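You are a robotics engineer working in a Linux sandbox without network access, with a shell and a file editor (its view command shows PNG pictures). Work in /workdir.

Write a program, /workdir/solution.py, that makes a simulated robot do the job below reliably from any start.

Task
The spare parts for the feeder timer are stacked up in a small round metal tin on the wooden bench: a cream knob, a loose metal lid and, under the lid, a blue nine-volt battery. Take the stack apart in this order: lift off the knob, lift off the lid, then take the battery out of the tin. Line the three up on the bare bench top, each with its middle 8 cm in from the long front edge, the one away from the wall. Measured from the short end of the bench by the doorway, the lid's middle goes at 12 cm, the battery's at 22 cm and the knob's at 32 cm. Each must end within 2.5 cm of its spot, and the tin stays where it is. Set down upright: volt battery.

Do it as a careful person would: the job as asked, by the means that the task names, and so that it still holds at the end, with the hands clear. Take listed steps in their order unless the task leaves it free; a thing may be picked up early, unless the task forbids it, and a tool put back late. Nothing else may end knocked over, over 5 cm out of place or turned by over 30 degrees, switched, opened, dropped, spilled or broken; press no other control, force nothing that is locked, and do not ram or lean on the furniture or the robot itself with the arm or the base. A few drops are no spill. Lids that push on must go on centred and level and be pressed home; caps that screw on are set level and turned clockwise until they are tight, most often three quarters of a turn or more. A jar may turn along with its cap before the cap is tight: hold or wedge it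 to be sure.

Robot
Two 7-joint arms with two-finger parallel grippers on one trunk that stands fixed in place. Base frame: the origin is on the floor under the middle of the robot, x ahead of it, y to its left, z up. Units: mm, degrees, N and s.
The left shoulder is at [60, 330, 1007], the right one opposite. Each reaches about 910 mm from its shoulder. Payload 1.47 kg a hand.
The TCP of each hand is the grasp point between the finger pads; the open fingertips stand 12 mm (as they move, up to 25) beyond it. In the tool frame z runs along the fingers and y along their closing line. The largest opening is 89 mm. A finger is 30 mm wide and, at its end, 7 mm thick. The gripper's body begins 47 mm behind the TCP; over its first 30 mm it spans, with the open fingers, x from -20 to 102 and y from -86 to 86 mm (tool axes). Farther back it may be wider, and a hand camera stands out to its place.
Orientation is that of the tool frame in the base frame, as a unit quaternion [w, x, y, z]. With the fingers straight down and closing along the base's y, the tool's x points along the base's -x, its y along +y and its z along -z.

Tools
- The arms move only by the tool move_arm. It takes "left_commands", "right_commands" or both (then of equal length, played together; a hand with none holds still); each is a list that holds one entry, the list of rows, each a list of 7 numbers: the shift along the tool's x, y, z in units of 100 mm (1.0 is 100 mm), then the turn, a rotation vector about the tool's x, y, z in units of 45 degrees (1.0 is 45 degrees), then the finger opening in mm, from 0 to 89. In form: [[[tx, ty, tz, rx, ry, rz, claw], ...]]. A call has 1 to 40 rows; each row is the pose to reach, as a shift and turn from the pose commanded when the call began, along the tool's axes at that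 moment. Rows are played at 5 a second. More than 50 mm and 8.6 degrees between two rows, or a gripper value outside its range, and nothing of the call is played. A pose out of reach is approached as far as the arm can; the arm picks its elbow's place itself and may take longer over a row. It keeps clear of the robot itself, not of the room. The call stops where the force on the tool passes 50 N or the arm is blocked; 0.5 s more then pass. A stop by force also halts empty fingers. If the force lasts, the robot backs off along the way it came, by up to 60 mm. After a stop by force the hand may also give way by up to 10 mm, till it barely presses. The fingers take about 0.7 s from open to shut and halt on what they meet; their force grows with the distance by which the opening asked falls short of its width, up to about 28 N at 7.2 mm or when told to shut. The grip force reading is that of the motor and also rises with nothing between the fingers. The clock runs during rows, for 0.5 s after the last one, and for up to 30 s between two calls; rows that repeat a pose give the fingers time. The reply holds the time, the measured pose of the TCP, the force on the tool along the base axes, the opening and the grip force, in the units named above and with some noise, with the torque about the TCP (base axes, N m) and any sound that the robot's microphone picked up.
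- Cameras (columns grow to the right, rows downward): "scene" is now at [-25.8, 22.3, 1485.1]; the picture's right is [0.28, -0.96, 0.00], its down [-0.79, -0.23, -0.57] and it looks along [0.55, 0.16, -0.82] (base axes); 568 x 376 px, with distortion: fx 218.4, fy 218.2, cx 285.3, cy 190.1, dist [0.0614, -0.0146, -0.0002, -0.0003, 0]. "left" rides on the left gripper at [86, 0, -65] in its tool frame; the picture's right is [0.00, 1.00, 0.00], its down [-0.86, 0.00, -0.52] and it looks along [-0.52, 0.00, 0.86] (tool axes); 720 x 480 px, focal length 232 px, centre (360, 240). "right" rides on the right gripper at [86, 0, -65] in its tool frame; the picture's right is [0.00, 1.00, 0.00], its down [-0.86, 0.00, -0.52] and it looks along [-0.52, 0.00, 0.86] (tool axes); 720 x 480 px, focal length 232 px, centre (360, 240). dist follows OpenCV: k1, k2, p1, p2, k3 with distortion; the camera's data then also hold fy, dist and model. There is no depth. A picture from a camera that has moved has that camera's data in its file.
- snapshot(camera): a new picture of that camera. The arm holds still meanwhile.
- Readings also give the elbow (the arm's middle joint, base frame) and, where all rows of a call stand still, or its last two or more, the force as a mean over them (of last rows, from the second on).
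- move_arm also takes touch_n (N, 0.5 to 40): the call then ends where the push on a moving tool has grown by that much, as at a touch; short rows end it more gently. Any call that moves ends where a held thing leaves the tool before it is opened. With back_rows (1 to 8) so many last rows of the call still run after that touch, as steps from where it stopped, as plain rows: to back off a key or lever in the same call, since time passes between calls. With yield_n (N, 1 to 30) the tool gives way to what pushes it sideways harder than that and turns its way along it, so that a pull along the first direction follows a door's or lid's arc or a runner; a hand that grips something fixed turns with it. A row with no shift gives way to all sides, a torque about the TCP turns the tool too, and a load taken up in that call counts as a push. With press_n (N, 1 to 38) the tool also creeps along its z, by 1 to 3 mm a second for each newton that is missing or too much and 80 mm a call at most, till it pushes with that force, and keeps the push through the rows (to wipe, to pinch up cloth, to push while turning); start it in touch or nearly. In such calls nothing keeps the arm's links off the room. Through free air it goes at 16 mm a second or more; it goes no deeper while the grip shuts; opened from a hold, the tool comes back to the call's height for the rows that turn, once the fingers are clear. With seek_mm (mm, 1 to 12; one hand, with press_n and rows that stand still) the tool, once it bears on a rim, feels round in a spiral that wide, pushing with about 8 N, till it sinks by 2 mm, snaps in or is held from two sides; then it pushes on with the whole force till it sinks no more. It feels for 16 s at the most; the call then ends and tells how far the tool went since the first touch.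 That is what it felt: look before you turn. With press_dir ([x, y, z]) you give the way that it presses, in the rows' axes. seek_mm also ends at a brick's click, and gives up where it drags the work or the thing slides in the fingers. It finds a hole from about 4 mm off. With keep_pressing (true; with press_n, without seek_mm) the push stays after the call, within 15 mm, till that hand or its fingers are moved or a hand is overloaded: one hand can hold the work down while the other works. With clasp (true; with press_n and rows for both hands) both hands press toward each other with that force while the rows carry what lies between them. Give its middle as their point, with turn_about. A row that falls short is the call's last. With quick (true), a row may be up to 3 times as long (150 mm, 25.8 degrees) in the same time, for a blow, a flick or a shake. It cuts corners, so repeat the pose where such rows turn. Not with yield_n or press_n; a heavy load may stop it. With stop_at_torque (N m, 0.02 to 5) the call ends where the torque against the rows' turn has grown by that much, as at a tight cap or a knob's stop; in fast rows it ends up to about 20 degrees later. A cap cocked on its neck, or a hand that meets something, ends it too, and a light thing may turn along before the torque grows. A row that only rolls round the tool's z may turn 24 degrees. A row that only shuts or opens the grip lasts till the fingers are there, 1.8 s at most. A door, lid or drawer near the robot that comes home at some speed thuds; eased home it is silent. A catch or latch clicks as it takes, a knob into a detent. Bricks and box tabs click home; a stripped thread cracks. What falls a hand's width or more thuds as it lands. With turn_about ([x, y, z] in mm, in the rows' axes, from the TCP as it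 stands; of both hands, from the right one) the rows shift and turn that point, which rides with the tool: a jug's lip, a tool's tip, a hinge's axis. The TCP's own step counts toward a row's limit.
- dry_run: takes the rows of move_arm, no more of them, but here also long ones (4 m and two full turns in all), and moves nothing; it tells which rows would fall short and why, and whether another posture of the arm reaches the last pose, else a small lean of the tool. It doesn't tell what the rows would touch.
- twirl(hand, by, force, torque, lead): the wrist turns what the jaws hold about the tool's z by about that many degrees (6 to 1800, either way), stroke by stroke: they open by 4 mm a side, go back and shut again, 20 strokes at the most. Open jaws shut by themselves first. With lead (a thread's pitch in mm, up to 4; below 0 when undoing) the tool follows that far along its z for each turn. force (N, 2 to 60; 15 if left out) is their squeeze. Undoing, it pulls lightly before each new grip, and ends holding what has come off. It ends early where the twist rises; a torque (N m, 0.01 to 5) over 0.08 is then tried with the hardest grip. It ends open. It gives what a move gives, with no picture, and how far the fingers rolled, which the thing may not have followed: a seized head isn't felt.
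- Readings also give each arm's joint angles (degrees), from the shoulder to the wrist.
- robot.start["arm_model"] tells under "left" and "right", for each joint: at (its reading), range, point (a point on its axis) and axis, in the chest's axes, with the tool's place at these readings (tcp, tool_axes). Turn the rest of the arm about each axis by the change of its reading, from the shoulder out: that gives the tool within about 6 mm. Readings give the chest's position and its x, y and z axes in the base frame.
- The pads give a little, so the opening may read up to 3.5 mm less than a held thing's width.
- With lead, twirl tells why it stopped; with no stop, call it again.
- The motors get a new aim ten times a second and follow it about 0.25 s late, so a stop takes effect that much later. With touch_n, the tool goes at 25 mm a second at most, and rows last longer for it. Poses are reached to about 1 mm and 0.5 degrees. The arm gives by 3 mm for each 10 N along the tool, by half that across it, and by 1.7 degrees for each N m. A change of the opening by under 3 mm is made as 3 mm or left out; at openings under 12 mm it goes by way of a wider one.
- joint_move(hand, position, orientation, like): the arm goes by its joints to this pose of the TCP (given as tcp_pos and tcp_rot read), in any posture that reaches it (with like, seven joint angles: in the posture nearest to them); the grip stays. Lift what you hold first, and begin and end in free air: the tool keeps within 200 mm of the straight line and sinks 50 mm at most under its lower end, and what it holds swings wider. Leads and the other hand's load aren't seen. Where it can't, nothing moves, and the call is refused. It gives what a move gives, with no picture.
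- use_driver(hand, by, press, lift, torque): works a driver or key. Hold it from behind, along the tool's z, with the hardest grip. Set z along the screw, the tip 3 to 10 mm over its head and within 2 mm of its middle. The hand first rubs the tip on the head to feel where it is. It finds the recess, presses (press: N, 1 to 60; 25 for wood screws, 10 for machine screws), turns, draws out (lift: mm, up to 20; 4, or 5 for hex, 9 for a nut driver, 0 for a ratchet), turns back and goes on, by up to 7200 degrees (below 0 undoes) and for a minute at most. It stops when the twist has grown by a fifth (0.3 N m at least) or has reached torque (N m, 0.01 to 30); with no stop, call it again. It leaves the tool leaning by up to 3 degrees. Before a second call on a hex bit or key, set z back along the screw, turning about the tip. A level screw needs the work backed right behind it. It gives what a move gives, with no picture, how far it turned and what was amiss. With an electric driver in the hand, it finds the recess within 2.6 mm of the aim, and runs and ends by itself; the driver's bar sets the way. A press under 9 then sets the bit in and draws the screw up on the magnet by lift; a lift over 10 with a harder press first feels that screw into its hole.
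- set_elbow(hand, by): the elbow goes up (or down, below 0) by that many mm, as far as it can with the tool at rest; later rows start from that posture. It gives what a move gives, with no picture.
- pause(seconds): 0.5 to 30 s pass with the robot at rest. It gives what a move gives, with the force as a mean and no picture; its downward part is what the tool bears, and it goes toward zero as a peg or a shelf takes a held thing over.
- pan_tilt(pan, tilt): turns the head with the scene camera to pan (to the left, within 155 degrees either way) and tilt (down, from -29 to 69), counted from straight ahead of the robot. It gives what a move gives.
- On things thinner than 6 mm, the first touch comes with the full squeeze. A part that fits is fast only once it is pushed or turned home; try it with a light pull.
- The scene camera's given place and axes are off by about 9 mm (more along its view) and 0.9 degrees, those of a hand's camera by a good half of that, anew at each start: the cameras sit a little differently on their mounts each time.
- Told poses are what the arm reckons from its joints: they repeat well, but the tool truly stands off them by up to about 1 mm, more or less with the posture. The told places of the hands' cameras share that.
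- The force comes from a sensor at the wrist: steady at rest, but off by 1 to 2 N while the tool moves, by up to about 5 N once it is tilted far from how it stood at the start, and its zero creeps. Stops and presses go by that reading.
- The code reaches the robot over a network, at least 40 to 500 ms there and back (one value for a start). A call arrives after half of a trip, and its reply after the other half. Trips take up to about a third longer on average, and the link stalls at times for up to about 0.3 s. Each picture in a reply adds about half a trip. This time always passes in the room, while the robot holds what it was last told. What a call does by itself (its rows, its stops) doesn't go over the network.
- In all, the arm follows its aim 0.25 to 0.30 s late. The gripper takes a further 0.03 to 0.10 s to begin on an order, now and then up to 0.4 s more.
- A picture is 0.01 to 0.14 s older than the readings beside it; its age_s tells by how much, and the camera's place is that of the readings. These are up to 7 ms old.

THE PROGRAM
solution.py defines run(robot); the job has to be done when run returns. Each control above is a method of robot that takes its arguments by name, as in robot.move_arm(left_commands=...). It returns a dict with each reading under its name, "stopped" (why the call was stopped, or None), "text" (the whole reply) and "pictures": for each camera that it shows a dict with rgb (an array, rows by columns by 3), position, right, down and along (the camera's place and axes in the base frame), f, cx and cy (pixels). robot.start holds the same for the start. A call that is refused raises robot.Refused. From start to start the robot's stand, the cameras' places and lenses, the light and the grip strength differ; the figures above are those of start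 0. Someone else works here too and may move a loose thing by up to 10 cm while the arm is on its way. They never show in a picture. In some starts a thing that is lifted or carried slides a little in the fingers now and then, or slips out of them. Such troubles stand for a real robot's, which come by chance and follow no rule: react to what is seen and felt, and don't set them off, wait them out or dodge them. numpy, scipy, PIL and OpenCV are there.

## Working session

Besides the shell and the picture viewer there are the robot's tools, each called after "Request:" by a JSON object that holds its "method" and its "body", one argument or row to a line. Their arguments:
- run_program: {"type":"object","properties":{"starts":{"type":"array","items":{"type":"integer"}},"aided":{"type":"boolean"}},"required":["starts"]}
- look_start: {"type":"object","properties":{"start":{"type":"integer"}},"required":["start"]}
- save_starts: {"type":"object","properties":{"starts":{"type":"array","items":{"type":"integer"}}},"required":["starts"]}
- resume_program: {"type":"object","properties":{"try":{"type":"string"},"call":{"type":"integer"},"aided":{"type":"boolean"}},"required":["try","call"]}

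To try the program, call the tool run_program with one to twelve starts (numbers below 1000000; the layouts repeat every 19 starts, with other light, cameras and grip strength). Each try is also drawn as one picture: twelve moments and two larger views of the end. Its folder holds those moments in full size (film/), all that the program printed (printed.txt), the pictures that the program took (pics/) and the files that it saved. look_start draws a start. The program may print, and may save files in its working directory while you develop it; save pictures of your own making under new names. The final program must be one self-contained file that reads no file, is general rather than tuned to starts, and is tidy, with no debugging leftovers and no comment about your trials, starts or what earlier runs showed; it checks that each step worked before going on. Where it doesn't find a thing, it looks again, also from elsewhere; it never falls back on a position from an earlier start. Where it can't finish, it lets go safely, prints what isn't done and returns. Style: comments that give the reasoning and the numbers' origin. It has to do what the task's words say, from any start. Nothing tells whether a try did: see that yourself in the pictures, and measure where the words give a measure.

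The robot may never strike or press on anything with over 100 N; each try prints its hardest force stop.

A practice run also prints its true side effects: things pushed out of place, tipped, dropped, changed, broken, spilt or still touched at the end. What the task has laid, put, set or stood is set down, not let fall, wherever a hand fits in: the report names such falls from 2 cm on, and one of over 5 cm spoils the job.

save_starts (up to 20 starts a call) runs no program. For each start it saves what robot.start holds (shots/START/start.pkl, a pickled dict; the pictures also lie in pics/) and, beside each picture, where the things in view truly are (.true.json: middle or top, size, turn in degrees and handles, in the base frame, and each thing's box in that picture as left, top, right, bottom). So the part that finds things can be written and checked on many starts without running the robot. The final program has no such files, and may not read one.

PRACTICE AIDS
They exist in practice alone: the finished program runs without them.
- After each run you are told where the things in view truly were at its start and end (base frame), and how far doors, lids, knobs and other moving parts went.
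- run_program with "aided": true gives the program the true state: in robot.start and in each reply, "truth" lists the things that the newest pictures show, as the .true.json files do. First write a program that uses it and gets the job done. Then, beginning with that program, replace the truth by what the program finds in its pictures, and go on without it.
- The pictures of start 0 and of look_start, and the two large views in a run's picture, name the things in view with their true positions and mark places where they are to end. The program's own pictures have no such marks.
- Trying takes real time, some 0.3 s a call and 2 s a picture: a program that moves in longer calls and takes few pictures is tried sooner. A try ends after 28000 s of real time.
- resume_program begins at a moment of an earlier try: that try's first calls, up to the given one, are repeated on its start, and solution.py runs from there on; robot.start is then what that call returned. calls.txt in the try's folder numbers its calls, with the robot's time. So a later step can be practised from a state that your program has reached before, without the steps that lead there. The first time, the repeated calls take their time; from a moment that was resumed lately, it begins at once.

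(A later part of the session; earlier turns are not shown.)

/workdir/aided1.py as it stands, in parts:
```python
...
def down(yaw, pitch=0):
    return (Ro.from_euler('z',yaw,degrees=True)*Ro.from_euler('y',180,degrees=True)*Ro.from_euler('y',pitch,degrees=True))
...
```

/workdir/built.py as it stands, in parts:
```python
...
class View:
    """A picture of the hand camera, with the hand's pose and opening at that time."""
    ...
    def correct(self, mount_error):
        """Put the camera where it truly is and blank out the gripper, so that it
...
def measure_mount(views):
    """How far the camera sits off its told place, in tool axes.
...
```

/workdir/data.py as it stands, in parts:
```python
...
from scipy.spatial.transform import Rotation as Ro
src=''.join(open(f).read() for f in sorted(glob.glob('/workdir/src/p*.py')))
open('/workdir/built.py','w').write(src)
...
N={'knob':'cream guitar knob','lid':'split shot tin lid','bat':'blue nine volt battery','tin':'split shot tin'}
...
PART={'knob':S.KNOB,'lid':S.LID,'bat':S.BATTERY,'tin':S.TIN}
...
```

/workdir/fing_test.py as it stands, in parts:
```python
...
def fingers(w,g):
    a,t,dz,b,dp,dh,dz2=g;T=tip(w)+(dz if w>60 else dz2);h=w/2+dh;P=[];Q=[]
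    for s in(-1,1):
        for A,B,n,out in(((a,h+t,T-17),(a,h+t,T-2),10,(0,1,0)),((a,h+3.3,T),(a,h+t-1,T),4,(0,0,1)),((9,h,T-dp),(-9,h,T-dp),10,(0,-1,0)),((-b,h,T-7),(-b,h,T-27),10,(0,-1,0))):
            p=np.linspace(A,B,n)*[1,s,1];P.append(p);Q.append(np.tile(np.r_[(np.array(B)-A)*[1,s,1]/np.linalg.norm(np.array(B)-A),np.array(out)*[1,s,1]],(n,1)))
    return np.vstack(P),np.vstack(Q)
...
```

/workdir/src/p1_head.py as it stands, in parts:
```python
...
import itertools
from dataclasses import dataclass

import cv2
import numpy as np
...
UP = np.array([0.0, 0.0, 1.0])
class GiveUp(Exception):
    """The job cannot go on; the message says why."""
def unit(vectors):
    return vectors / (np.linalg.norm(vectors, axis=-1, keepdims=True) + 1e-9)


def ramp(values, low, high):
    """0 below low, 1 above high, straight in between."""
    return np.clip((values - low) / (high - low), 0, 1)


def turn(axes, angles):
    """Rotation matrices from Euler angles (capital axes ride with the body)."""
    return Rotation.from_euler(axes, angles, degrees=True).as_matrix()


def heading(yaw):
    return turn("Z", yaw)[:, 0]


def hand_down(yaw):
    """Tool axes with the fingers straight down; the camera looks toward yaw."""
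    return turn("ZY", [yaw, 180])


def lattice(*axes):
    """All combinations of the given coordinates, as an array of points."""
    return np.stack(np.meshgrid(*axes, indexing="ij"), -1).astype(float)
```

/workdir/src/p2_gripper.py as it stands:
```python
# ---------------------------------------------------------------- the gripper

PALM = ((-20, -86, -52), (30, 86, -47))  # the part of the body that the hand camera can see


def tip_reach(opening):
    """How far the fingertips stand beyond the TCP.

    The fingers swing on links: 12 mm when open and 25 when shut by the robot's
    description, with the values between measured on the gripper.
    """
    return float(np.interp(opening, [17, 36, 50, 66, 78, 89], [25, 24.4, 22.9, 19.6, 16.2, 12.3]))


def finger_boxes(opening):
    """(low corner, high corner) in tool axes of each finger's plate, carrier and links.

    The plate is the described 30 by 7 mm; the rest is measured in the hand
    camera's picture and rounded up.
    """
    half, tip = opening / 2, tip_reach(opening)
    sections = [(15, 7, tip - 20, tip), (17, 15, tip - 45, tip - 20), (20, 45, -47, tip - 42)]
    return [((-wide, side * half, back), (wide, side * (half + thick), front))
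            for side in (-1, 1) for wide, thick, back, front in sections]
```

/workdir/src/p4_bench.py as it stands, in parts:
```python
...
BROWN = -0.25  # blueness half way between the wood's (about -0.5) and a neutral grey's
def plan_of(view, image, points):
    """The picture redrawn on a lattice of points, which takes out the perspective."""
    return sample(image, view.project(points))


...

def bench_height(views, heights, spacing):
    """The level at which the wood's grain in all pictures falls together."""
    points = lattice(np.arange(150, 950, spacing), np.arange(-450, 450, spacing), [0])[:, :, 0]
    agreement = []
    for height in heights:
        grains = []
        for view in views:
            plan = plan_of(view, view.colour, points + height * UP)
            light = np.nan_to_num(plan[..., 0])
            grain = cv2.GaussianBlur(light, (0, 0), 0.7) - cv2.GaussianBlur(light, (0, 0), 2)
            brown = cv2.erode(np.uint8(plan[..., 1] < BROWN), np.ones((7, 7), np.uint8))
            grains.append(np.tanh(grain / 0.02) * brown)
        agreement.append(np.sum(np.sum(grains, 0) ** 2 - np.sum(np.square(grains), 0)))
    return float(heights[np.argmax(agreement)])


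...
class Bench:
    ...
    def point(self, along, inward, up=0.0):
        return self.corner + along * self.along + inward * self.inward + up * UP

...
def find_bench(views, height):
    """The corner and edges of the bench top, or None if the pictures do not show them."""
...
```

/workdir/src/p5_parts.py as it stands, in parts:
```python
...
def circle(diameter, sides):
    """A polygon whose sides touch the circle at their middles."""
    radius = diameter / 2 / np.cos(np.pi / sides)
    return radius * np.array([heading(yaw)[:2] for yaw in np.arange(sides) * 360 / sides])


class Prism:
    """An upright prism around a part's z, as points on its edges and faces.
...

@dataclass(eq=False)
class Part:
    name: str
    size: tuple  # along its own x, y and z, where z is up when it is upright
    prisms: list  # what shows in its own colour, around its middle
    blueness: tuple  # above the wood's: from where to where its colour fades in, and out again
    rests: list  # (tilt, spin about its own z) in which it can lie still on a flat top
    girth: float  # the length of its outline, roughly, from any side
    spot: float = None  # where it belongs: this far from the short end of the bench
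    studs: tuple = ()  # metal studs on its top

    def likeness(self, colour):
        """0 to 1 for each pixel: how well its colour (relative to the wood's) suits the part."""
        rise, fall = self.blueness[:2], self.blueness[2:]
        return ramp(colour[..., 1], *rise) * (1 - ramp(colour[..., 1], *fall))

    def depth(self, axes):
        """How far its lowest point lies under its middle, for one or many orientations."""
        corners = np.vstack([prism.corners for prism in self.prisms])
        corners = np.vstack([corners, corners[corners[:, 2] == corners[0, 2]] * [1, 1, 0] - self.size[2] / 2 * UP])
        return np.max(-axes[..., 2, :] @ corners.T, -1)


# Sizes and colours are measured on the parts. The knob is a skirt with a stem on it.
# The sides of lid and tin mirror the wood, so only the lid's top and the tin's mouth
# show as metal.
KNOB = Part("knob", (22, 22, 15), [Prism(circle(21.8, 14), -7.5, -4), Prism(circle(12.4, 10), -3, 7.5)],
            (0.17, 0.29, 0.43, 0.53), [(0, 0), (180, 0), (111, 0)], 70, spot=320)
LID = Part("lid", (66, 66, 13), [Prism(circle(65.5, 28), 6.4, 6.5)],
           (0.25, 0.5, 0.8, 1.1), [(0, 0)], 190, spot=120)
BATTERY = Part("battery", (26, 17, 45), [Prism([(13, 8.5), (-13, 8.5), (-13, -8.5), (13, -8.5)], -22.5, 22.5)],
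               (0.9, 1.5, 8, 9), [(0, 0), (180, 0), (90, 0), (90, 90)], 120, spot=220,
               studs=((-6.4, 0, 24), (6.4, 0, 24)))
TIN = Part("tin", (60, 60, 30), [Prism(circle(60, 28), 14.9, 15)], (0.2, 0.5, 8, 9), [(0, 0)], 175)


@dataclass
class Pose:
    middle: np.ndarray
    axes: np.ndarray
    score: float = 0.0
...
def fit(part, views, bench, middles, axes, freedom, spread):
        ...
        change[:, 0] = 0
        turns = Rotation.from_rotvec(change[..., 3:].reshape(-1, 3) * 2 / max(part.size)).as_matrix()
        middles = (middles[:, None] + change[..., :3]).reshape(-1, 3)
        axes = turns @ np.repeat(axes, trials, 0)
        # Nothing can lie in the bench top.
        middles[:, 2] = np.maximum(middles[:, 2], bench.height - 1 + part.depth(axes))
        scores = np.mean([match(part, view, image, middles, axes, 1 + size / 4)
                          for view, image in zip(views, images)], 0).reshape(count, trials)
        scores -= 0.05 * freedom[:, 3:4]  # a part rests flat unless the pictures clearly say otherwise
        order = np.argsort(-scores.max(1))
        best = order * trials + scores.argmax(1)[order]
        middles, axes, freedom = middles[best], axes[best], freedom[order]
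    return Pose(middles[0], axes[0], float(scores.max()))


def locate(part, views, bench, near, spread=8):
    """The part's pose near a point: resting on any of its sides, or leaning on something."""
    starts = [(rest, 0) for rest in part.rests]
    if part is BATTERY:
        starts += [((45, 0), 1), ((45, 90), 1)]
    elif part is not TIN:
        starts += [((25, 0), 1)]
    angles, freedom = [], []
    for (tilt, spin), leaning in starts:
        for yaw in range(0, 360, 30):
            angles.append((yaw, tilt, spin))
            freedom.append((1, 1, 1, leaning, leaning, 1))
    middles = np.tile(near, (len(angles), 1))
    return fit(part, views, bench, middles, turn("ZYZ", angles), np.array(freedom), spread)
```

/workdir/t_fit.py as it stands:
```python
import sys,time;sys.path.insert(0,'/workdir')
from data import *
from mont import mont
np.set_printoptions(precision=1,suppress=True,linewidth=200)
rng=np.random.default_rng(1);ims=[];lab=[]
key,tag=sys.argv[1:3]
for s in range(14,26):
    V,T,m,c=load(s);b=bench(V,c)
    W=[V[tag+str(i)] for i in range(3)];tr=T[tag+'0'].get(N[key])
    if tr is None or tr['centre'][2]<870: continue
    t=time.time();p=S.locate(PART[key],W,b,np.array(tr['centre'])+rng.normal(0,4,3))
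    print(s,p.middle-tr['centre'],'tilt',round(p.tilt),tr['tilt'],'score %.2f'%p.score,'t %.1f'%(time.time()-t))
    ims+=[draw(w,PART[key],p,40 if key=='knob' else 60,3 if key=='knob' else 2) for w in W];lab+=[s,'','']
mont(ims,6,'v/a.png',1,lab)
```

```bash
cd /workdir
python - <<'E'
s=open('/workdir/src/p2_gripper.py').read()
s+='''def hand_points(opening, width):
    """Points all through the hand, in tool axes, as it closes from opening to width."""
    body = ((-20, -86, -80), (102, 86, -47))  # as described
    boxes = finger_boxes(opening) + finger_boxes(width) + [body]
    points = []
    for (low, high), spacing in zip(boxes, [4, 7, 14] * 4 + [18]):
        counts = np.abs(np.subtract(high, low)) // spacing + 2
        points.append(lattice(*map(np.linspace, low, high, counts.astype(int))).reshape(-1, 3))
    # The wrist, which matters when the hand leans far over: 110 mm thick is on the safe side.
    points += [[55 * heading(yaw) - back * UP for yaw in range(0, 360, 30)] for back in range(80, 300, 50)]
    return np.vstack(points)


'''
open('/workdir/src/p2_gripper.py','w').write(s)

s=open('/workdir/src/p5_parts.py').read()
a=s.index('@dataclass(eq=False)');b=s.index('@dataclass\nclass Pose')
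s=s[:a]+'''@dataclass(eq=False)
class Part:
    name: str
    size: tuple  # along its own x, y and z, where z is up when it is upright
    prisms: list  # what shows in its own colour, around its middle
    blueness: tuple  # above the wood's: from where to where its colour fades in, and out again
    girth: float  # the length of its outline, roughly, from any side
    rests: tuple = ((0, 0),)  # (tilt, spin about its own z) in which it lies still on a flat top
    topples: float = 0  # tilted by less than this, it falls back upright
    studs: tuple = ()  # metal studs on its top
    spot: float = None  # where it belongs: this far from the short end of the bench
    hold: float = 0  # the point on its z that goes between the pads
    bites: tuple = ()  # how far the fingertips may go beyond that point, best first
    headroom: float = 0  # left under it when carried: about what it can slide and still be held

    def likeness(self, colour):
        """0 to 1 for each pixel: how well its colour (relative to the wood's) suits the part."""
        rise, fall = self.blueness[:2], self.blueness[2:]
        return ramp(colour[..., 1], *rise) * (1 - ramp(colour[..., 1], *fall))

    @cached_property
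    def hull(self):
        """Points on its surface. The first prism reaches down to the foot, seen or not."""
        base = self.prisms[0]
        foot = np.vstack([base.corners, base.edges, base.faces]) * [1, 1, 0] - self.size[2] / 2 * UP
        return np.vstack([np.unique(foot, axis=0)] + [np.vstack([p.corners, p.edges]) for p in self.prisms])

    def depth(self, axes):
        """How far its lowest point lies under its middle, for one or many orientations."""
        return np.max(-axes[..., 2, :] @ self.hull.T, -1)


# Sizes and colours are measured on the parts; the spots are the task's.
# The knob is a skirt with a stem on it, and is held by the skirt. On its side it lies
# on skirt and stem, tilted by 111 degrees.
KNOB = Part("knob", (22, 22, 15), [Prism(circle(22, 14), -7.5, -4), Prism(circle(12.4, 10), -3, 7.5)],
            blueness=(0.17, 0.29, 0.43, 0.53), girth=70, rests=((0, 0), (180, 0), (111, 0)), topples=50,
            spot=320, hold=-6, bites=(6, 3, 0), headroom=8)
# The sides of lid and tin mirror the wood: only the lid's top and the tin's mouth show as metal.
LID = Part("lid", (66, 66, 13), [Prism(circle(65.5, 28), 6.4, 6.5)],
           blueness=(0.25, 0.5, 0.8, 1.1), girth=190, topples=75, spot=120, bites=(5, 2), headroom=12)
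TIN = Part("tin", (60, 60, 30), [Prism(circle(60, 28), 14.9, 15)], blueness=(0.2, 0.5, 8, 9), girth=175)
# The battery topples at atan(17 / 45). It is held near the top, to keep the hand off the bench when it leans.
BATTERY = Part("battery", (26, 17, 45), [Prism([(13, 8.5), (-13, 8.5), (-13, -8.5), (13, -8.5)], -22.5, 22.5)],
               blueness=(0.9, 1.5, 8, 9), girth=120, rests=((0, 0), (180, 0), (90, 0), (90, 90)), topples=20,
               studs=((-6.4, 0, 24), (6.4, 0, 24)), spot=220, hold=12, bites=(16, 11, 6, 2), headroom=16)


'''+s[b:]
s=s.replace('''        scores -= 0.05 * freedom[:, 3:4]  # a part rests flat unless the pictures clearly say otherwise
''','''        # A part rests flat unless the pictures clearly say otherwise, and it cannot stay
        # leaning by so little that it would fall back.
        slight = axes[:, 2, 2].reshape(count, trials) > np.cos(np.radians(LEAST_LEAN[part]))
        scores -= freedom[:, 3:4] * (0.05 + slight)
''')
s=s.replace('''@dataclass
class Pose''','''# The battery leans only past its toppling point, and on the tin's rim by 28 degrees or more.
# Knob and lid can also lie with one edge on something low.
LEAST_LEAN = {BATTERY: 28, KNOB: 15, LID: 6, TIN: 0}


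@dataclass
class Pose''')
s+='''def sightings(part, views, bench, count):
    """The likeliest places of the part: blobs of its colour and size on which the pictures agree."""
    spacing = 3
    area = bench.area(spacing)
    images = [part.likeness(view.colour - bench.wood) for view in views]
    radius, shown = min(part.size[:2]) / 2 / spacing, part.prisms[0]
    ups = np.arange(4, 66, 6)  # from the bench top to the top of the stack
    blobs = []
    for up in ups:
        plans = np.array([plan_of(view, image, area + up * UP) for view, image in zip(views, images)])
        agreed = np.fmin.reduce(plans) * (np.isfinite(plans).sum(0) > 1)
        agreed = np.nan_to_num(agreed).astype(np.float32)
        blobs.append(cv2.GaussianBlur(agreed, (0, 0), 0.6 * radius) - cv2.GaussianBlur(agreed, (0, 0), 1.3 * radius))
    blobs, places = np.array(blobs), []
    for _ in range(count):
        level, i, j = np.unravel_index(blobs.argmax(), blobs.shape)
        if blobs[level, i, j] < 0.05:
            break
        places.append(area[i, j] + (ups[level] - (shown.bottom + shown.top) / 2) * UP)
        blobs[:, np.linalg.norm(area - area[i, j], axis=2) < 25] = 0
    return places


def search(part, views, bench):
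    """The part's pose anywhere in the pictures, or None if nothing there looks like it."""
    best = None
    for place in sightings(part, views, bench, 4):
        pose = locate(part, views, bench, place)
        if pose.score > (best.score if best else 0.4):
            best = pose
        if pose.score > 0.65:
            break
    return best


'''
s=s.replace("near, spread=8)","near, spread=10)")
open('/workdir/src/p5_parts.py','w').write(s)
s=open('/workdir/src/p1_head.py').read()
s=s.replace("from dataclasses import dataclass\n","from dataclasses import dataclass\nfrom functools import cached_property\n")
s=s.replace('''def hand_down(yaw):
    """Tool axes with the fingers straight down; the camera looks toward yaw."""
    return turn("ZY", [yaw, 180])
''','''def hand_axes(yaw, pitch=0, roll=0):
    """Tool axes with the fingers down and the camera looking toward yaw.

    pitch leans the hand about its closing line, the camera's side up; roll tips that line.
    """
    return turn("ZXY", [yaw, roll, 180 + pitch])
''')
open('/workdir/src/p1_head.py','w').write(s)
E
cat > src/p6_arm.py <<'E'
# -------------------------------------------------------------------- the arm

def hand_angles(axes):
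    """(yaw, pitch, roll) for hand_axes. The wrist turns through 350 degrees, with its
    gap near a yaw of -20, so counting yaw from there keeps every turn within its range."""
    yaw, roll, pitch = Rotation.from_matrix(axes).as_euler("ZXY", degrees=True)
    return np.array([(yaw + 20) % 360 - 20, pitch % 360 - 180, roll])


def between(start, end, step):
    """Poses (TCP, axes) after start up to end, at most step mm and 8 degrees apart."""
    first, last = hand_angles(start[1]), hand_angles(end[1])
    count = int(max(np.linalg.norm(end[0] - start[0]) / step, np.linalg.norm(last - first) / 7.5)) + 1
    return [(start[0] + (end[0] - start[0]) * k / count, hand_axes(*(first + (last - first) * k / count)))
            for k in range(1, count + 1)]


class Arm:
    """Moves one hand through poses (TCP, axes) in the base frame."""

    def __init__(self, robot, side):
        self.robot, self.side = robot, side
        self.reading = robot.start
        self.aim = self.measured  # rows count from the commanded pose, which is kept here
        self.opening = min(self.width, 89.0)

    @property
    def measured(self):
        turned = Rotation.from_quat(np.roll(self.reading[self.side + "_tcp_rot"], -1))
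        return np.array(self.reading[self.side + "_tcp_pos"], float), turned.as_matrix()

    @property
    def width(self):
        return float(self.reading[self.side + "_width"])

    def commands(self, poses):
        tcp, axes = self.aim
        rows, spin = [], np.zeros(3)
        for target, target_axes in poses:
            short = Rotation.from_matrix(axes.T @ target_axes).as_rotvec(degrees=True)
            # Past half a turn, the long way round is the one that continues the rows before.
            spin = min(short, short - 360 * unit(short), key=lambda way: np.linalg.norm(way - spin))
            rows.append(np.r_[(target - tcp) @ axes / 100, spin / 45, self.opening].tolist())
        return {self.side + "_commands": [rows]}

    def reaches(self, poses):
        return "fall short" not in self.robot.dry_run(**self.commands(poses))["text"]

    def play(self, poses, **options):
        """Run one row for each pose. True if nothing stopped the hand on the way."""
        for first in range(0, len(poses), 20):  # 20 rows stay under half a turn
            batch = poses[first:first + 20]
            self.reading = self.robot.move_arm(**self.commands(batch), **options)
            tcp, axes = self.measured
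            if self.reading["stopped"] or "out of reach" in self.reading["text"]:
                self.aim = (tcp, axes)  # the robot, too, commands the pose it got to
            else:
                # Lean a little toward the reading, so that small errors cannot add up.
                blend = Rotation.from_matrix([batch[-1][1], axes]).mean([0.7, 0.3])
                self.aim = (0.7 * batch[-1][0] + 0.3 * tcp, blend.as_matrix())
            if self.reading["stopped"]:
                return False
        return True

    def move(self, *waypoints, step=40, **options):
        poses = [self.aim]
        for waypoint in waypoints:
            poses += between(poses[-1], waypoint, step)
        return self.play(poses[1:], **options)

    def shift(self, up, **options):
        return self.move((self.aim[0] + up * UP, self.aim[1]), **options)

    def grip(self, opening):
        self.opening = float(opening)
        self.play([self.aim] * 3)

    def feel_down(self, pose, step=2):
        """Creep to a pose until the hand, or what it holds, touches. True if it did.

        The force reading is off by up to 2 N on the move, so a touch counts only
        when a second try ends at the same height.
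        """
        height = None
        while not self.move(pose, step=step, touch_n=2):
            if height is not None and height - self.aim[0][2] < 0.8:
                return True
            height = self.aim[0][2]
        return False

    def look(self):
        picture = self.robot.snapshot(camera=self.side)["pictures"][self.side]
        return View(picture, *self.measured, self.width)


E
cat > src/p7_plan.py <<'E'
# ------------------------------------------------------- what is in the way

class Layout:
    """What is known to stand on the bench: the parts, and clutter wherever no wood shows."""

    SPACING = 3
    CLUTTER_HEIGHT = 40  # one camera gives no height; the gadgets near the tin are lower than this
    BERTH = 2.5  # kept from the parts, for the errors of camera and arm

    def __init__(self, bench):
        self.bench = bench
        self.area = bench.area(self.SPACING)
        self.clutter = np.zeros(self.area.shape[:2], bool)
        self.poses = {}

    def update(self, views):
        """A place is bare if any picture shows wood there, and taken if two show something else."""
        plans = np.array([plan_of(view, view.colour, self.area) for view in views]) - self.bench.wood
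        bare = ((abs(plans[..., 1]) < 0.27) & (abs(plans[..., 2]) < 0.2)).any(0)
        taken = (self.clutter | (np.isfinite(plans[..., 0]).sum(0) > 1)) & ~bare
        taken[:3] = taken[:, :3] = False  # the bench's own edges
        self.clutter = cv2.morphologyEx(np.uint8(taken), cv2.MORPH_OPEN, np.ones((3, 3), np.uint8)) > 0

    def heights(self, without=None):
        """A function that gives the level of the ground under points, leaving one part out."""
        bench, places = self.bench, self.area[..., :2]
        clutter = self.clutter.copy()
        for part, pose in self.poses.items():
            clutter &= np.linalg.norm(places - pose.middle[:2], axis=2) > max(part.size) / 2 + 12
        clutter = cv2.dilate(np.uint8(clutter), np.ones((3, 3), np.uint8))

        def ground(points):
            cells = (points - bench.corner) @ np.array([bench.along, bench.inward]).T / self.SPACING
            i, j = np.clip(np.round(cells).astype(int), 0, np.array(clutter.shape) - 1).T
            level = bench.height + self.CLUTTER_HEIGHT * clutter[i, j]
            for part, pose in self.poses.items():
                if part is not without:
                    hull = part.hull @ pose.axes.T
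                    off = np.linalg.norm(points[:, :2] - pose.middle[:2], axis=1)
                    top = pose.middle[2] + hull[:, 2].max() + self.BERTH
                    if part is TIN:  # hollow: a wall of 2 mm round a floor of 4
                        top = np.where(off > part.size[0] / 2 - 2 - self.BERTH, top, bench.height + 4)
                    radius = np.linalg.norm(hull[:, :2], axis=1).max() + self.BERTH
                    level = np.where(off < radius, np.maximum(level, top), level)
            return level

        return ground


def placed(points, pose):
    """Points given in tool axes, with the hand in a pose."""
    return pose[0] + points @ pose[1].T


def intrusion(points, ground):
    """How far the points would have to rise to be clear of everything."""
    return float(np.max(ground(points) - points[:, 2]))


def route(start, end, points, ground, headroom):
    """Waypoints that keep the points just headroom above everything from start to end:
    first straight up, and then across and lower wherever that has become possible."""
    poses = [start] + between(start, end, 15)
    needed = [tcp[2] + intrusion(placed(points, (tcp, axes)), ground) + headroom for tcp, axes in poses]
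    return [(np.r_[tcp[:2], max(needed[max(k - 1, 0):] + [end[0][2]])], axes) for k, (tcp, axes) in enumerate(poses)]


# -------------------------------------------------- how to take and set a part

# Leaning further, the camera's side (102 mm out, 72 behind the tips) or the wrist meets the bench.
PITCHES = (0, -10, -20, -30, 15, 30, 45, 60)
PITCH_RANGE = (-30, 70)
YAWS = range(15, 330, 30)


@dataclass
class Grasp:
    cost: float
    pose: tuple  # of the hand
    width: float
    opening: float
    points: np.ndarray  # the hand's, in tool axes
    middle: np.ndarray  # the part's, in tool axes
    axes: np.ndarray  # the part's, in tool axes

    def upright_pitch(self):
        """The pitch of the hand at which the part stands upright."""
        return float(np.degrees(np.arctan2(self.axes[0, 2], -self.axes[2, 2])))


def grasps(part, pose, layout, yaw_now):
    """Ways to take the part, always across its z and with the closing line near level."""
    axis, ground = pose.axes[:, 2], layout.heights(without=part)
    if part is BATTERY:
        lines = [(sign * pose.axes[:, i], part.size[i]) for i in (0, 1) for sign in (1, -1)]
    elif abs(axis[2]) > 0.999:
        lines = [(heading(yaw + 90), part.size[0]) for yaw in YAWS]
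    else:
        lines = [(sign * unit(np.cross(axis, UP)), part.size[0]) for sign in (1, -1)]
    hold, found = pose.middle + part.hold * axis, []
    for line, width in lines:
        if abs(line[2]) > 0.5:
            continue
        # 5 mm of play a side let the fingers into the tin; a tumbled part is seen less exactly.
        opening = 89 if part is LID else width + (10 if pose.tilt < 1 else 16)
        points, tip = hand_points(opening, width), tip_reach(width)
        yaw, roll = np.degrees([np.arctan2(-line[0], line[1]), np.arcsin(line[2])])
        for pitch, bite, aside in itertools.product(PITCHES, part.bites, (0, -9, 9) if pose.tilt > 1 else (0,)):
            axes = hand_axes(yaw, pitch, roll)
            tcp = hold + axes @ [aside, 0, bite - tip]
            tcp[2] = max(tcp[2], layout.bench.height + 1.2 - np.min(points @ axes[2]))
            across, _, ahead = (hold - tcp) @ axes
            if abs(across) > 12 or tip - ahead < min(part.bites) - 0.1:
                continue  # raised off the bench, the pads no longer cover the hold
            # Costs count in degrees of lean: room comes first, then a deep grip.
            cost = (20 * max(intrusion(placed(points, (tcp, axes)), ground), 0) + abs(pitch) + abs(roll)
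                    + 2 * (part.bites[0] - tip + ahead) + abs(across) + width / 2
                    + abs(hand_angles(axes)[0] - yaw_now) / 30)
            found.append(Grasp(cost, (tcp, axes), width, opening, points,
                               (pose.middle - tcp) @ axes, axes.T @ pose.axes))
    return found


def release_pitch(part, grasp):
    """(cost, pitch) for setting the part down: upright if the hand can lean that far,
    else on its side, from where a second grasp can stand it up."""
    upright = grasp.upright_pitch()
    options = [(0, upright, 0.4 * part.topples)]
    options += [(300, upright + sign * tilt, 15) for tilt, _ in part.rests[2:3] for sign in (1, -1)]
    found = []
    for cost, wanted, slack in options:
        pitch = float(np.clip(wanted, *PITCH_RANGE))
        axes = hand_axes(0, pitch)
        # Where a fingertip is lower than the part, the part has to fall that last bit.
        fall = grasp.middle @ axes[2] - part.depth(axes @ grasp.axes) - np.min(grasp.points @ axes[2])
        if abs(wanted - pitch) <= slack and fall < 10:
            found.append((cost + abs(pitch) + 3 * abs(wanted - pitch) + 10 * max(fall, 0), pitch))
    return min(found, default=(np.inf, 0))


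def releases(part, grasp, pitch, layout, spot):
    """Poses of the hand that put the part on its spot, best first."""
    bench, ground = layout.bench, layout.heights(without=part)
    points = np.vstack([grasp.points, grasp.middle + part.hull @ grasp.axes.T])
    found = []
    # Should something be in the way, the part goes up to 14 of the allowed 25 mm aside.
    for yaw, aside in itertools.product(YAWS, [np.zeros(3)] + [14 * heading(way) for way in range(0, 360, 60)]):
        axes = hand_axes(yaw, pitch)
        tcp = spot + aside - axes @ grasp.middle
        tcp[2] = bench.height - np.min(points @ axes[2])
        cost = 20 * intrusion(placed(points, (tcp, axes)), ground) + np.linalg.norm(aside)
        top = axes @ grasp.axes[:, 2]
        if top[2] < 0.5:  # on its side: with the top toward the robot's right, it is easy to stand up
            cost += 100 * (1 - top @ heading(230))
        found.append((cost + abs(yaw - hand_angles(grasp.pose[1])[0]) / 30, (tcp, axes)))
    return [pose for _, pose in sorted(found, key=lambda option: option[0])]


E
cat > src/p8_job.py <<'E'
# -------------------------------------------------------------------- the job

ORDER = (KNOB, LID, BATTERY)
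SPOT_INWARD = 80  # from the front edge, by the task
SPOT_SLACK = 16  # the task's 25 mm, less what the bench's edges and the part may be misjudged by
SHOULDER = np.array([60.0, 330.0])
REACH = 670  # from the shoulder in plan, with the fingers straight down at the height of a close look
CLOSE, WIDE = 110, 200  # heights of the TCP above the bench for a close look and for an overview


class Job:
    def __init__(self, robot):
        self.robot = robot
        self.arm = Arm(robot, "left")
        self.mount_error = self.bench = self.layout = None
        self.views = []  # the last look round; emptied when anything may have changed since
        self.expected = {}  # where each part was last seen or let go
        self.done = []

    # Looking

    def look(self):
        view = self.arm.look()
        view.correct(self.mount_error)
        return view

    def travel(self, tcp, axes):
        """Take the empty hand to a pose, or as little above it as keeps it clear of everything."""
        points = hand_points(self.arm.opening, self.arm.width)
        waypoints = route(self.arm.aim, (tcp, axes), points, self.layout.heights(), 15)
        rise = (np.r_[self.arm.aim[0][:2], max(waypoints[0][0][2], self.arm.aim[0][2])], self.arm.aim[1])
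        if tcp[2] > self.bench.height + CLOSE + 1:  # high up, the arm's reach is short: climb on the way
            rise[0][2] = max(self.arm.aim[0][2], self.bench.height + CLOSE)
        if not self.arm.move(rise, waypoints[-1]):
            raise GiveUp("the hand met something on its way")

    def look_round(self, point, height):
        """Three pictures from above a point. The camera rides 86 mm off the hand's axis,
        so turning the hand shows the point from three sides."""
        reach = REACH - 0.45 * (height - CLOSE)
        out = point[:2] - SHOULDER
        tcp = np.r_[SHOULDER + out * min(1, reach / np.linalg.norm(out)), self.bench.height + height]
        self.arm.opening = 89.0
        self.views = []
        for yaw in sorted((45, 150, 255), reverse=bool(hand_angles(self.arm.aim[1])[0] > 150)):
            self.travel(tcp, hand_axes(yaw))
            self.views.append(self.look())
        self.looked_at = np.r_[point[:2], height]
        if self.bench.wood is not None:
            self.layout.update(self.views)

    def survey(self):
        """Calibrate the camera, then find the bench's corner, edges and height."""
        # The idle hand makes way, out beside its own shoulder.
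        idle = Arm(self.robot, "right")
        idle.move((np.array([280.0, -380.0, 1170.0]), idle.aim[1]))

        # Lookouts in front of the chest, well above any bench; two openings show more of the fingers.
        views = []
        for x, y, yaw, opening in ((400, 190, 0, 89), (400, 0, 0, 45), (450, 330, 45, 89), (400, -100, 300, 89)):
            self.arm.opening = float(opening)
            self.arm.move((np.array([x, y, 1150.0]), hand_axes(yaw)))
            views.append(self.look() if len(views) > 1 else self.arm.look())
            if len(views) == 2:
                self.mount_error = measure_mount(views)
                for view in views:
                    view.correct(self.mount_error)
            if len(views) > 1:
                self.bench = find_bench(views, bench_height(views))
                if self.bench:
                    break
        else:
            raise GiveUp("the bench was not found")

        self.layout = Layout(self.bench)
        self.look_round(self.bench.point(200, 140), WIDE)
        colours = np.vstack([plan_of(view, view.colour, self.bench.area(10)).reshape(-1, 3) for view in self.views])
        wood = self.bench.wood = np.median(colours[colours[:, 1] < BROWN], 0)
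        self.layout.update(self.views)

        # The pictures give the height to about 5 mm; a touch on bare wood gives it to under 1.
        ground, hand = self.layout.heights(), hand_points(32, 32)
        places = [(self.bench.point(along, SPOT_INWARD, tip_reach(32)), hand_axes(45)) for along in range(220, 40, -20)]
        tcp, axes = min(places, key=lambda pose: round(intrusion(placed(hand, pose), ground)))
        self.arm.opening = 32.0
        self.travel(tcp + 60 * UP, axes)
        self.arm.move((tcp + 15 * UP, axes), touch_n=4)
        if not self.arm.feel_down((tcp - 20 * UP, axes)):
            raise GiveUp("the bench top was not felt where it was seen")
        height = self.arm.aim[0][2] - tip_reach(self.arm.width)

        # From above the top its sides are hidden, so these pictures give the truer edges.
        self.bench = find_bench(self.views, height)
        if not self.bench:
            raise GiveUp("the bench's edges were not found")
        self.bench.wood = wood
        self.layout = Layout(self.bench)
        self.layout.update(self.views)

    def spot(self, part):
        return self.bench.point(part.spot, SPOT_INWARD)

    def on_spot(self, part, pose):
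        on_bench = pose.middle[2] - part.depth(pose.axes) < self.bench.height + 7
        return on_bench and np.linalg.norm((pose.middle - self.spot(part))[:2]) < SPOT_SLACK

    def in_place(self, part, pose):
        return self.on_spot(part, pose) and pose.tilt < 1

    def find(self, part):
        """The part's pose, from close above it unless it is plainly where it belongs."""
        bench = self.bench
        places = [(self.expected[part], CLOSE)] if part in self.expected else []
        places += [(bench.point(along, inward), height) for along, inward, height in
                   ((200, 140, WIDE), (100, 100, CLOSE), (330, 120, CLOSE), (220, 260, CLOSE), (420, 200, WIDE))]
        for _ in range(len(places) + 4):
            pose = search(part, self.views, bench) if self.views else None
            if pose:
                self.expected[part] = pose.middle
                off = np.linalg.norm(np.r_[pose.middle[:2], CLOSE] - self.looked_at)
                if off < 20 or (off < 130 and self.in_place(part, pose)):
                    self.layout.poses[part] = pose
                    return pose
                self.look_round(pose.middle, CLOSE)
            elif places:
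                self.look_round(*places.pop(0))
        raise GiveUp(f"the {part.name} was not found")

    def note_support(self, part):
        """Find what the part may sit on or in: the lid under the knob, the tin round the battery."""
        support = {KNOB: LID, BATTERY: TIN}.get(part)
        pose = support and search(support, self.views, self.bench)
        if pose:
            self.layout.poses[support], self.expected[support] = pose, pose.middle

    def still_there(self, part, pose):
        """Whether a new picture shows the part as before, since someone may have moved it."""
        now = fit(part, [self.look()], self.bench, pose.middle[None], pose.axes[None],
                  np.array([(1, 1, 0, 0, 0, 0)]), 4)
        return now.score > 0.2 and np.linalg.norm(now.middle - pose.middle) < 3.5

    # Handling

    def plan(self, part, pose):
        """The best grasp and release that the arm can reach."""
        options = []
        for grasp in grasps(part, pose, self.layout, hand_angles(self.arm.aim[1])[0]):
            cost, pitch = release_pitch(part, grasp)
            if np.isfinite(cost):
                options.append((grasp.cost + cost, pitch, grasp))
        tried = set()
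        for _, pitch, grasp in sorted(options, key=lambda option: option[0]):
            posture = tuple(np.round(hand_angles(grasp.pose[1])))
            if posture in tried:
                continue
            tried.add(posture)
            tcp, axes = grasp.pose
            above = (tcp + 45 * UP, axes)
            lead_in = between(self.arm.aim, above, 500)[::-6][::-1] + [grasp.pose, above]
            if not self.arm.reaches(lead_in):
                continue
            for release in releases(part, grasp, pitch, self.layout, self.spot(part))[:22]:
                over = (release[0] + 45 * UP, release[1])
                if self.arm.reaches(lead_in + between(above, over, 500)[::-6][::-1] + [release]):
                    return grasp, release
        raise GiveUp(f"the {part.name} lies where the hand cannot take it")

    def take(self, part, pose, grasp):
        """Close the fingers on the part. True if it is between them."""
        arm, (tcp, axes) = self.arm, grasp.pose
        arm.opening = float(grasp.opening)
        self.travel(tcp, axes)
        if not self.still_there(part, pose):
            return False
        if part is KNOB and pose.tilt < 1:
            # Only the skirt's rim, 2 mm high, is square to the pads; above it they squeeze the
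            # knob out. So the open tips feel for what it stands on, and close just above that.
            seat = np.r_[tcp[:2], pose.middle[2] - part.size[2] / 2 + tip_reach(grasp.opening)]
            if not (arm.move((seat + 5 * UP, axes), touch_n=3) and arm.feel_down((seat - 5 * UP, axes), step=1)):
                return False
            arm.move((np.r_[tcp[:2], arm.aim[0][2] + 0.9], axes))
        elif not arm.move((tcp, axes), step=5, touch_n=3) and arm.aim[0][2] > tcp[2] + 3:
            return False
        arm.grip(0)
        return self.holds(grasp)

    def holds(self, grasp):
        """The pads give by up to 3.5 mm, and a knob that slides is caught by its narrower stem."""
        return 0.5 * grasp.width < self.arm.width < grasp.width + 5

    def carry(self, part, pose, grasp, release):
        """Lift the held part, take it over low and set it down. True if it got there."""
        arm, ground = self.arm, self.layout.heights(without=part)

        def ground_or_covered(points):
            """What the lid covers is not seen yet, but it ends under the lid's top."""
            under = np.linalg.norm(points[:, :2] - pose.middle[:2], axis=1) < part.size[0] / 2 + 5
            return np.maximum(ground(points), under * (pose.middle[2] + part.size[2] / 2))

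        load = np.vstack([hand_points(grasp.width, grasp.width), grasp.middle + part.hull @ grasp.axes.T])
        waypoints = route(arm.aim, release, load, ground_or_covered if part is LID else ground, part.headroom)
        if not (arm.move(waypoints[0], step=10) and self.holds(grasp)):
            return False
        if not (arm.move(*waypoints[1:], step=20) and self.holds(grasp)):
            return False
        # The part may have slid either way in the fingers, so the bench is found by touch.
        return arm.feel_down((release[0] - 12 * UP, release[1])) and self.holds(grasp)

    def transfer(self, part, pose):
        """One try at taking the part from its pose to its spot; the next look tells how it went."""
        self.note_support(part)
        grasp, release = self.plan(part, pose)
        self.views = []
        if self.take(part, pose, grasp):
            self.carry(part, pose, grasp, release)
            self.expected[part] = placed(grasp.middle, self.arm.aim)
            self.layout.poses.pop(part)
        self.let_go(grasp.opening)

    def let_go(self, opening):
        """Open and draw the hand straight up; what it may still hold is set down first."""
        arm = self.arm
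        if arm.opening == 0 and arm.width > 5:
            arm.feel_down((np.r_[arm.aim[0][:2], self.bench.height], arm.aim[1]))
        arm.grip(opening)
        arm.shift(max(self.bench.height + CLOSE - arm.aim[0][2], 0), step=20)

    def bring(self, part):
        """Work on one part until a look shows it in place. True if it had to be touched."""
        for attempt in range(7):
            pose = self.find(part)
            # Only the battery has to be upright; the others are not fussed over for long.
            if self.in_place(part, pose) or (part is not BATTERY and attempt > 3 and self.on_spot(part, pose)):
                return attempt > 0
            if attempt < 6:
                self.transfer(part, pose)
        raise GiveUp(f"the {part.name} would not stay in place")

    def work(self):
        self.survey()
        # Go over the parts again until a whole round finds nothing left to do.
        for _ in range(4):
            self.done, touched = [], False
            for part in ORDER:
                touched |= self.bring(part)
                self.done.append(part)
            if not touched:
                return


def run(robot):
    job = Job(robot)
    try:
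        job.work()
    except (GiveUp, robot.Refused) as trouble:
        left = ", ".join(part.name for part in ORDER if part not in job.done)
        print(f"Not finished: {trouble}. Not lined up: {left}.")
        if job.bench:
            job.let_go(89)
E
python - <<'E'
s=open('/workdir/src/p4_bench.py').read()
s=s.replace('def bench_height(views, heights, spacing):','def bench_height(views):').replace('''    points = lattice(np.arange(150, 950, spacing), np.arange(-450, 450, spacing), [0])[:, :, 0]
    agreement = []''','''    points = lattice(np.arange(150, 950, 4), np.arange(-450, 450, 4), [0])[:, :, 0]
    heights, agreement = np.arange(600, 1080, 4), []  # from a low table up to the hand''')
open('/workdir/src/p4_bench.py','w').write(s)
E
cat > dev_tail.py <<'E'


# ======================= development only =======================
import pickle, time, traceback
_F = open('trace.txt', 'w'); _LOG = []; _TRUTH = {}; _EV = []
_N = {'knob': 'cream guitar knob', 'lid': 'split shot tin lid', 'battery': 'blue nine volt battery', 'tin': 'split shot tin'}
np.set_printoptions(precision=1, suppress=True, linewidth=200)
def _tr(*a): print(*a, file=_F, flush=True)
def _truth(n):
    t = _TRUTH.get(_N[n]); return (t['centre'], t['yaw'], t['tilt']) if t else None
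class _Robot:
    def __init__(s, r): s.r = r; s.start = r.start; s.Refused = r.Refused; s.last = r.start; s.n = 0; s.fault = None
    def move_arm(s, **k):
        s.n += 1; l = s.last = s.r.move_arm(**k); h = 'left' if 'left_commands' in k else 'right'
        extra = [x for x in l['text'].split('\n') if not x.startswith(('left_', 'right_', 'chest', 'head', 't:', 'left joints', 'right joints'))]
        _tr(' ', s.n, 'mv', len(k[h + '_commands'][0]), k.get('touch_n', ''), l[h + '_tcp_pos'], hand_angles(Rotation.from_quat(np.roll(l[h + '_tcp_rot'], -1)).as_matrix()), 'w', l[h + '_width'], l[h + '_grasp_force'], 'Fz', l[h + '_wrist_force'][2], 't', l['t'], [e[:110] for e in extra])
        if 'left the tool' in (l['stopped'] or ''): _EV.append('slipout@%d' % s.n)
        elif l['stopped'] and 'as was asked' not in l['stopped']: _EV.append('STOP@%d' % s.n)
        if 'out of reach' in l['text']: _EV.append('reach@%d' % s.n)
        return l
    def dry_run(s, **k):
        s.n += 1; r = s.r.dry_run(**k)
        if 'short' in r['text']: _tr(' ', s.n, 'dry', r['text'][:120])
        return r
    def snapshot(s, **k):
        s.n += 1; r = s.r.snapshot(**k); _TRUTH.update({t['name']: t for t in r.get('truth', [])})
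        _LOG.append((str(s.n), r, s.last)); _tr(' ', s.n, 'snap', *[_truth(n) for n in _N if _TRUTH]); return r
def _wrap(owner, name, show):
    f = owner[name] if isinstance(owner, dict) else getattr(owner, name)
    def g(*a, **k):
        t = time.process_time(); r = f(*a, **k); _tr(name, show(a, r), 'cpu %.1f' % (time.process_time() - t)); return r
    owner.__setitem__(name, g) if isinstance(owner, dict) else setattr(owner, name, g)
def _pose(n, p):
    if not p: return n + ' None'
    t = _truth(n); return f'{n} {p.middle} tilt {p.tilt:.0f} score {p.score:.2f}' + (f' err {p.middle - t[0]} true tilt {t[2]}' if t else '')
_wrap(globals(), 'locate', lambda a, r: _pose(a[0].name, r))
_wrap(globals(), 'measure_mount', lambda a, r: r)
_wrap(globals(), 'find_bench', lambda a, r: r and (r.corner, np.degrees(np.arctan2(r.along[1], r.along[0])).round(2)))
_wrap(Job, 'find', lambda a, r: _pose(a[1].name, r))
_wrap(Job, 'plan', lambda a, r: (_EV.append(a[1].name[0].upper() + ('' if a[2].tilt < 1 else '%d' % a[2].tilt)), 'cost %.0f' % r[0].cost, r[0].pose[0], hand_angles(r[0].pose[1]), 'mid', r[0].middle, 'to', r[1][0], hand_angles(r[1][1]))[1:])
_wrap(Job, 'take', lambda a, r: (r or _EV.append('miss'), r)[1])
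_wrap(Job, 'carry', lambda a, r: (r or _EV.append('lost'), r)[1])
_wrap(Job, 'still_there', lambda a, r: (r or _EV.append('moved'), r)[1])
_fit = fit
def fit(*a):
    r = _fit(*a)
    if len(a[1]) == 1: _tr('recheck', r.middle - a[3][0], 'score %.2f' % r.score)
    return r
#FAULTS
_run = run
def run(robot):
    global _R
    _R = _Robot(robot)
    try: _run(_R)
    except Exception: print(traceback.format_exc()[-700:])
    print(' '.join(_EV))
    if _TRUTH: pickle.dump(_LOG, open('log.pkl', 'wb'))
E
cat > build.py <<'E'
import sys,glob
s=''.join(open(f).read() for f in sorted(glob.glob('/workdir/src/p*.py')))
if len(sys.argv)>1:
    t=open('/workdir/dev_tail.py').read()
    if len(sys.argv)>2: t=t.replace('#FAULTS',open(sys.argv[2]).read())
    s+=t
compile(s,'solution.py','exec');open('/workdir/solution.py','w').write(s);print(len(s.splitlines()),'lines')
E
python build.py dev
cat > /tmp/a.py <<'E'
import sys,time;sys.path.insert(0,'/workdir')
from data import *
np.set_printoptions(precision=1,suppress=True,linewidth=200)
for s in range(14,26):
    V,T,m,c=load(s);b=bench(V,c);out=[]
    for tag,key in(('o','knob'),('o','lid'),('o','bat'),('o','tin'),('e','knob'),('e','lid'),('e','bat'),('e','tin'),('bat','bat')):
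        W=[V[tag+str(i)] for i in range(3)];tr={**T[tag+'0'],**T[tag+'1'],**T[tag+'2']}.get(N[key]);P=PART[key];r=[]
        for pl in S.sightings(P,W,b,3):
            p=S.locate(P,W,b,pl);e=np.linalg.norm(p.middle-tr['centre']) if tr else 99
            r.append('%s%d%s'%('*' if e<8 else '',p.score*100,'T' if e<8 and abs(p.tilt-tr['tilt'])>8 else ''))
        out.append(f'{tag[0]}.{key}:'+','.join(r))
    print(s,*out,flush=True)
E
python /tmp/a.py
```

```text
1130 lines
14 o.knob:*57,6,6 o.lid:3,15,12 o.bat:-19 o.tin:13,11,1 e.knob:7,8,7 e.lid:*77,3,40 e.bat:*52,-19 e.tin:12,*70,1 b.bat:*60
15 o.knob:*56,4,3 o.lid:2,14,15 o.bat: o.tin:0,14,14 e.knob:*73,4,7 e.lid:*72,37,1 e.bat:*57,*57 e.tin:13,*65,0 b.bat:*59,*59
16 o.knob:*48,6,7 o.lid:3,14,9 o.bat:-18 o.tin:3,11,0 e.knob:7,6,8 e.lid:*74,3,14 e.bat:*67,-18 e.tin:11,*70,4 b.bat:*69,-4,1
17 o.knob:*62,8,10 o.lid:7,15,7 o.bat:-15 o.tin:1,14,14 e.knob:*75,7,12 e.lid:*80T,6,15 e.bat:*76,*76,-15 e.tin:14,*73,1 b.bat:*85,*70,-5
18 o.knob:*50,6,4 o.lid:3,10,4 o.bat:-19 o.tin:2,2,9 e.knob:6,5,8 e.lid:*56,4,38 e.bat:*34,*34,-21 e.tin:14,*55,2 b.bat:*56,*56
19 o.knob:*68,9,5 o.lid:5,15,11 o.bat:-15 o.tin:5,10,0 e.knob:7,5,6 e.lid:*80,4,15 e.bat:*83,*83,-14 e.tin:11,*74,5 b.bat:51,2,1
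20 o.knob:*70,11,8 o.lid:13,3,13 o.bat:-15 o.tin:12,12,1 e.knob:6,*71,8 e.lid:*78,13,3 e.bat:*79,-14 e.tin:16,*76,12 b.bat:*62,2,1
21 o.knob:*59,4,6 o.lid:8,5,7 o.bat:-20 o.tin:1,8,1 e.knob:4,*68,5 e.lid:*74,7,5 e.bat:*74,-20 e.tin:10,*71,2 b.bat:*41,-3,59
22 o.knob:*59,3,4 o.lid:9,7,9 o.bat:-18 o.tin:7,3,3 e.knob:*72,3,4 e.lid:*78,10,6 e.bat:*82,-17,*82 e.tin:12,7,*73 b.bat:40,-8,-15
23 o.knob:*54,4,5 o.lid:8,9,13 o.bat:-19 o.tin:3,3,8 e.knob:3,6,1 e.lid:*73,8,9 e.bat:*49,-18 e.tin:10,*65,3 b.bat:*60,*60,0
24 o.knob:*56,9,8 o.lid:6,16,16 o.bat:-21 o.tin:12,12,0 e.knob:8,5,8 e.lid:*72,6,15 e.bat:*67,-19 e.tin:11,*72,12 b.bat:*69,-1,0
25 o.knob:*51,4,9 o.lid:8,5,6 o.bat: o.tin:5,3,3 e.knob:*74,7,6 e.lid:*78,8,6 e.bat:*68 e.tin:12,5,*70 b.bat:*58,-17,-16
```

```bash
cd /workdir && python - <<'E'
s=open('/workdir/src/p5_parts.py').read()
a=s.index('def locate(');b=s.index('def sightings')
s=s[:a]+'''def locate(part, views, bench, places, yaw_step):
    """The part's best pose near any of the places: resting on a side, or leaning on something."""
    stances = [(tilt, spin, 0) for tilt, spin in part.rests] + [(tilt, spin, 1) for tilt, spin in part.leans]
    starts = []
    for place, (tilt, spin, leaning) in itertools.product(places, stances):
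        round_from_above = part is not BATTERY and tilt % 180 == 0
        for yaw in range(0, 360, yaw_step * (3 if round_from_above else 1)):
            starts.append((place, (yaw, tilt, spin), (1, 1, 1, leaning, leaning, 1)))
    middles, angles, freedom = map(np.array, zip(*starts))
    return fit(part, views, bench, middles, turn("ZYZ", angles), freedom, 10)


'''+s[b:]
a=s.index('def search(')
s=s[:a]+'''def search(part, views, bench):
    """The part's pose anywhere in the pictures, or None if nothing there looks like it."""
    places = sightings(part, views, bench, 12)
    if not places:
        return None
    rough = locate(part, views, bench, places, 120)
    pose = max(rough, locate(part, views, bench, [rough.middle], 30), key=lambda pose: pose.score)
    return pose if pose.score > 0.3 else None


'''
s=s.replace('''    topples: float''','''    leans: tuple = ()  # the same, roughly, when it leans on something
    topples: float''',1)
s=s.replace("(111, 0)), topples=50,\n            spot","(111, 0)),\n            leans=((30, 0),), topples=50, spot")
s=s.replace("girth=190, topples=75, spot=120,","girth=190, leans=((20, 0),), topples=75,\n           spot=120,")
s=s.replace("(90, 90)), topples=20,\n               studs=((-6.4, 0, 24), (6.4, 0, 24)), spot","(90, 90)),\n               leans=((45, 0), (45, 90)), topples=20, studs=((-6.4, 0, 24), (6.4, 0, 24)),\n               spot")
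open('/workdir/src/p5_parts.py','w').write(s)
E
cat > t_search.py <<'E'
import sys,time;sys.path.insert(0,'/workdir')
from data import *
np.set_printoptions(precision=1,suppress=True,linewidth=200)
for s in map(int,sys.argv[1:]):
    V,T,m,c=load(s);b=bench(V,c);out=[];t=time.time()
    for tag,key in(('o','knob'),('o','lid'),('o','bat'),('o','tin'),('e','knob'),('e','lid'),('e','bat'),('e','tin'),('bat','bat')):
        W=[V[tag+str(i)] for i in range(3)];tr={**T[tag+'0'],**T[tag+'1'],**T[tag+'2']}.get(N[key]);P=PART[key]
        pl=S.sightings(P,W,b,30);rank=[i for i,q in enumerate(pl) if tr and np.linalg.norm(q-tr['centre'])<20]
        p=S.search(P,W,b);e=np.linalg.norm(p.middle-tr['centre']) if tr and p else 99
        out.append(f'{tag[0]}.{key}:#{rank[0] if rank else "-"}'+('%s%d%s'%('*' if e<8 else '!',p.score*100,'T' if e<8 and abs(p.tilt-tr['tilt'])>8 else '') if p else ''))
    print(s,*out,round(time.time()-t),flush=True)
E
export OMP_NUM_THREADS=1; python t_search.py 14 15 16 17 18 19 > /tmp/o1 & sleep 1; OMP_NUM_THREADS=1 python t_search.py 20 21 22 23 24 25 > /tmp/o2; wait; cat /tmp/o1 /tmp/o2
```

```text
14 o.knob:#0*57 o.lid:#7*76 o.bat:#- o.tin:#-!36 e.knob:#- e.lid:#0*77 e.bat:#0*52 e.tin:#1*70 b.bat:#-*60 15
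15 o.knob:#0*56 o.lid:#4*76 o.bat:#- o.tin:#-!40 e.knob:#0*73 e.lid:#0*72 e.bat:#0*57 e.tin:#1*65 b.bat:#0*59 13
16 o.knob:#0*48 o.lid:#7*74 o.bat:#- o.tin:#-!34 e.knob:#5*56 e.lid:#0*74 e.bat:#0*67 e.tin:#1*70 b.bat:#0*69 14
17 o.knob:#0*62 o.lid:#4*75 o.bat:#- o.tin:#-!35 e.knob:#0*75 e.lid:#0*80T e.bat:#0*76 e.tin:#1*73 b.bat:#0*85 14
18 o.knob:#0*50 o.lid:#6*50 o.bat:#- o.tin:#-!32 e.knob:#9*50 e.lid:#0*56 e.bat:#0*34 e.tin:#1*55 b.bat:#0*55 15
19 o.knob:#0*68 o.lid:#6*78 o.bat:#- o.tin:#-!35 e.knob:#3*67 e.lid:#0*80 e.bat:#0*83 e.tin:#1*74 b.bat:#-*73 15
20 o.knob:#0*70 o.lid:#7*78 o.bat:#- o.tin:#-!38 e.knob:#1*71 e.lid:#0*78 e.bat:#0*79 e.tin:#1*76 b.bat:#0*62 15
21 o.knob:#0*59 o.lid:#4*76 o.bat:#- o.tin:#-!34 e.knob:#1*68 e.lid:#0*74 e.bat:#0*74 e.tin:#1*71 b.bat:#-!59 14
22 o.knob:#0*58 o.lid:#5*81 o.bat:#- o.tin:#-!35 e.knob:#0*71 e.lid:#0*78 e.bat:#0*82 e.tin:#2*73 b.bat:#-!59 14
23 o.knob:#0*54 o.lid:#6*74 o.bat:#- o.tin:#-!34 e.knob:#5*51 e.lid:#0*73 e.bat:#0*49 e.tin:#1*65 b.bat:#0*60 13
24 o.knob:#0*56 o.lid:#3*75 o.bat:#- o.tin:#-!34 e.knob:#6*55 e.lid:#0*72 e.bat:#0*67 e.tin:#1*72 b.bat:#-*69 14
25 o.knob:#0*52 o.lid:#4*78 o.bat:#- o.tin:#-!37 e.knob:#0*74 e.lid:#0*78 e.bat:#0*68 e.tin:#2*70 b.bat:#-*58 13
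```

```bash
cd /workdir && python - <<'E'
s=open('/workdir/src/p5_parts.py').read()
s=s.replace("    return pose if pose.score > 0.3 else None","""    # The parts score 0.5 to 0.9 and clutter under 0.2, but lid and tin get up to 0.4 for each other.
    return pose if pose.score > (0.44 if part in (LID, TIN) else 0.28) else None""")
open('/workdir/src/p5_parts.py','w').write(s)
s=open('/workdir/dev_tail.py').read()
s=s.replace("_wrap(globals(), 'locate', lambda a, r: _pose(a[0].name, r))","_wrap(globals(), 'search', lambda a, r: _pose(a[0].name, r))")
open('/workdir/dev_tail.py','w').write(s)
E
python build.py dev
```

```text
1128 lines
```

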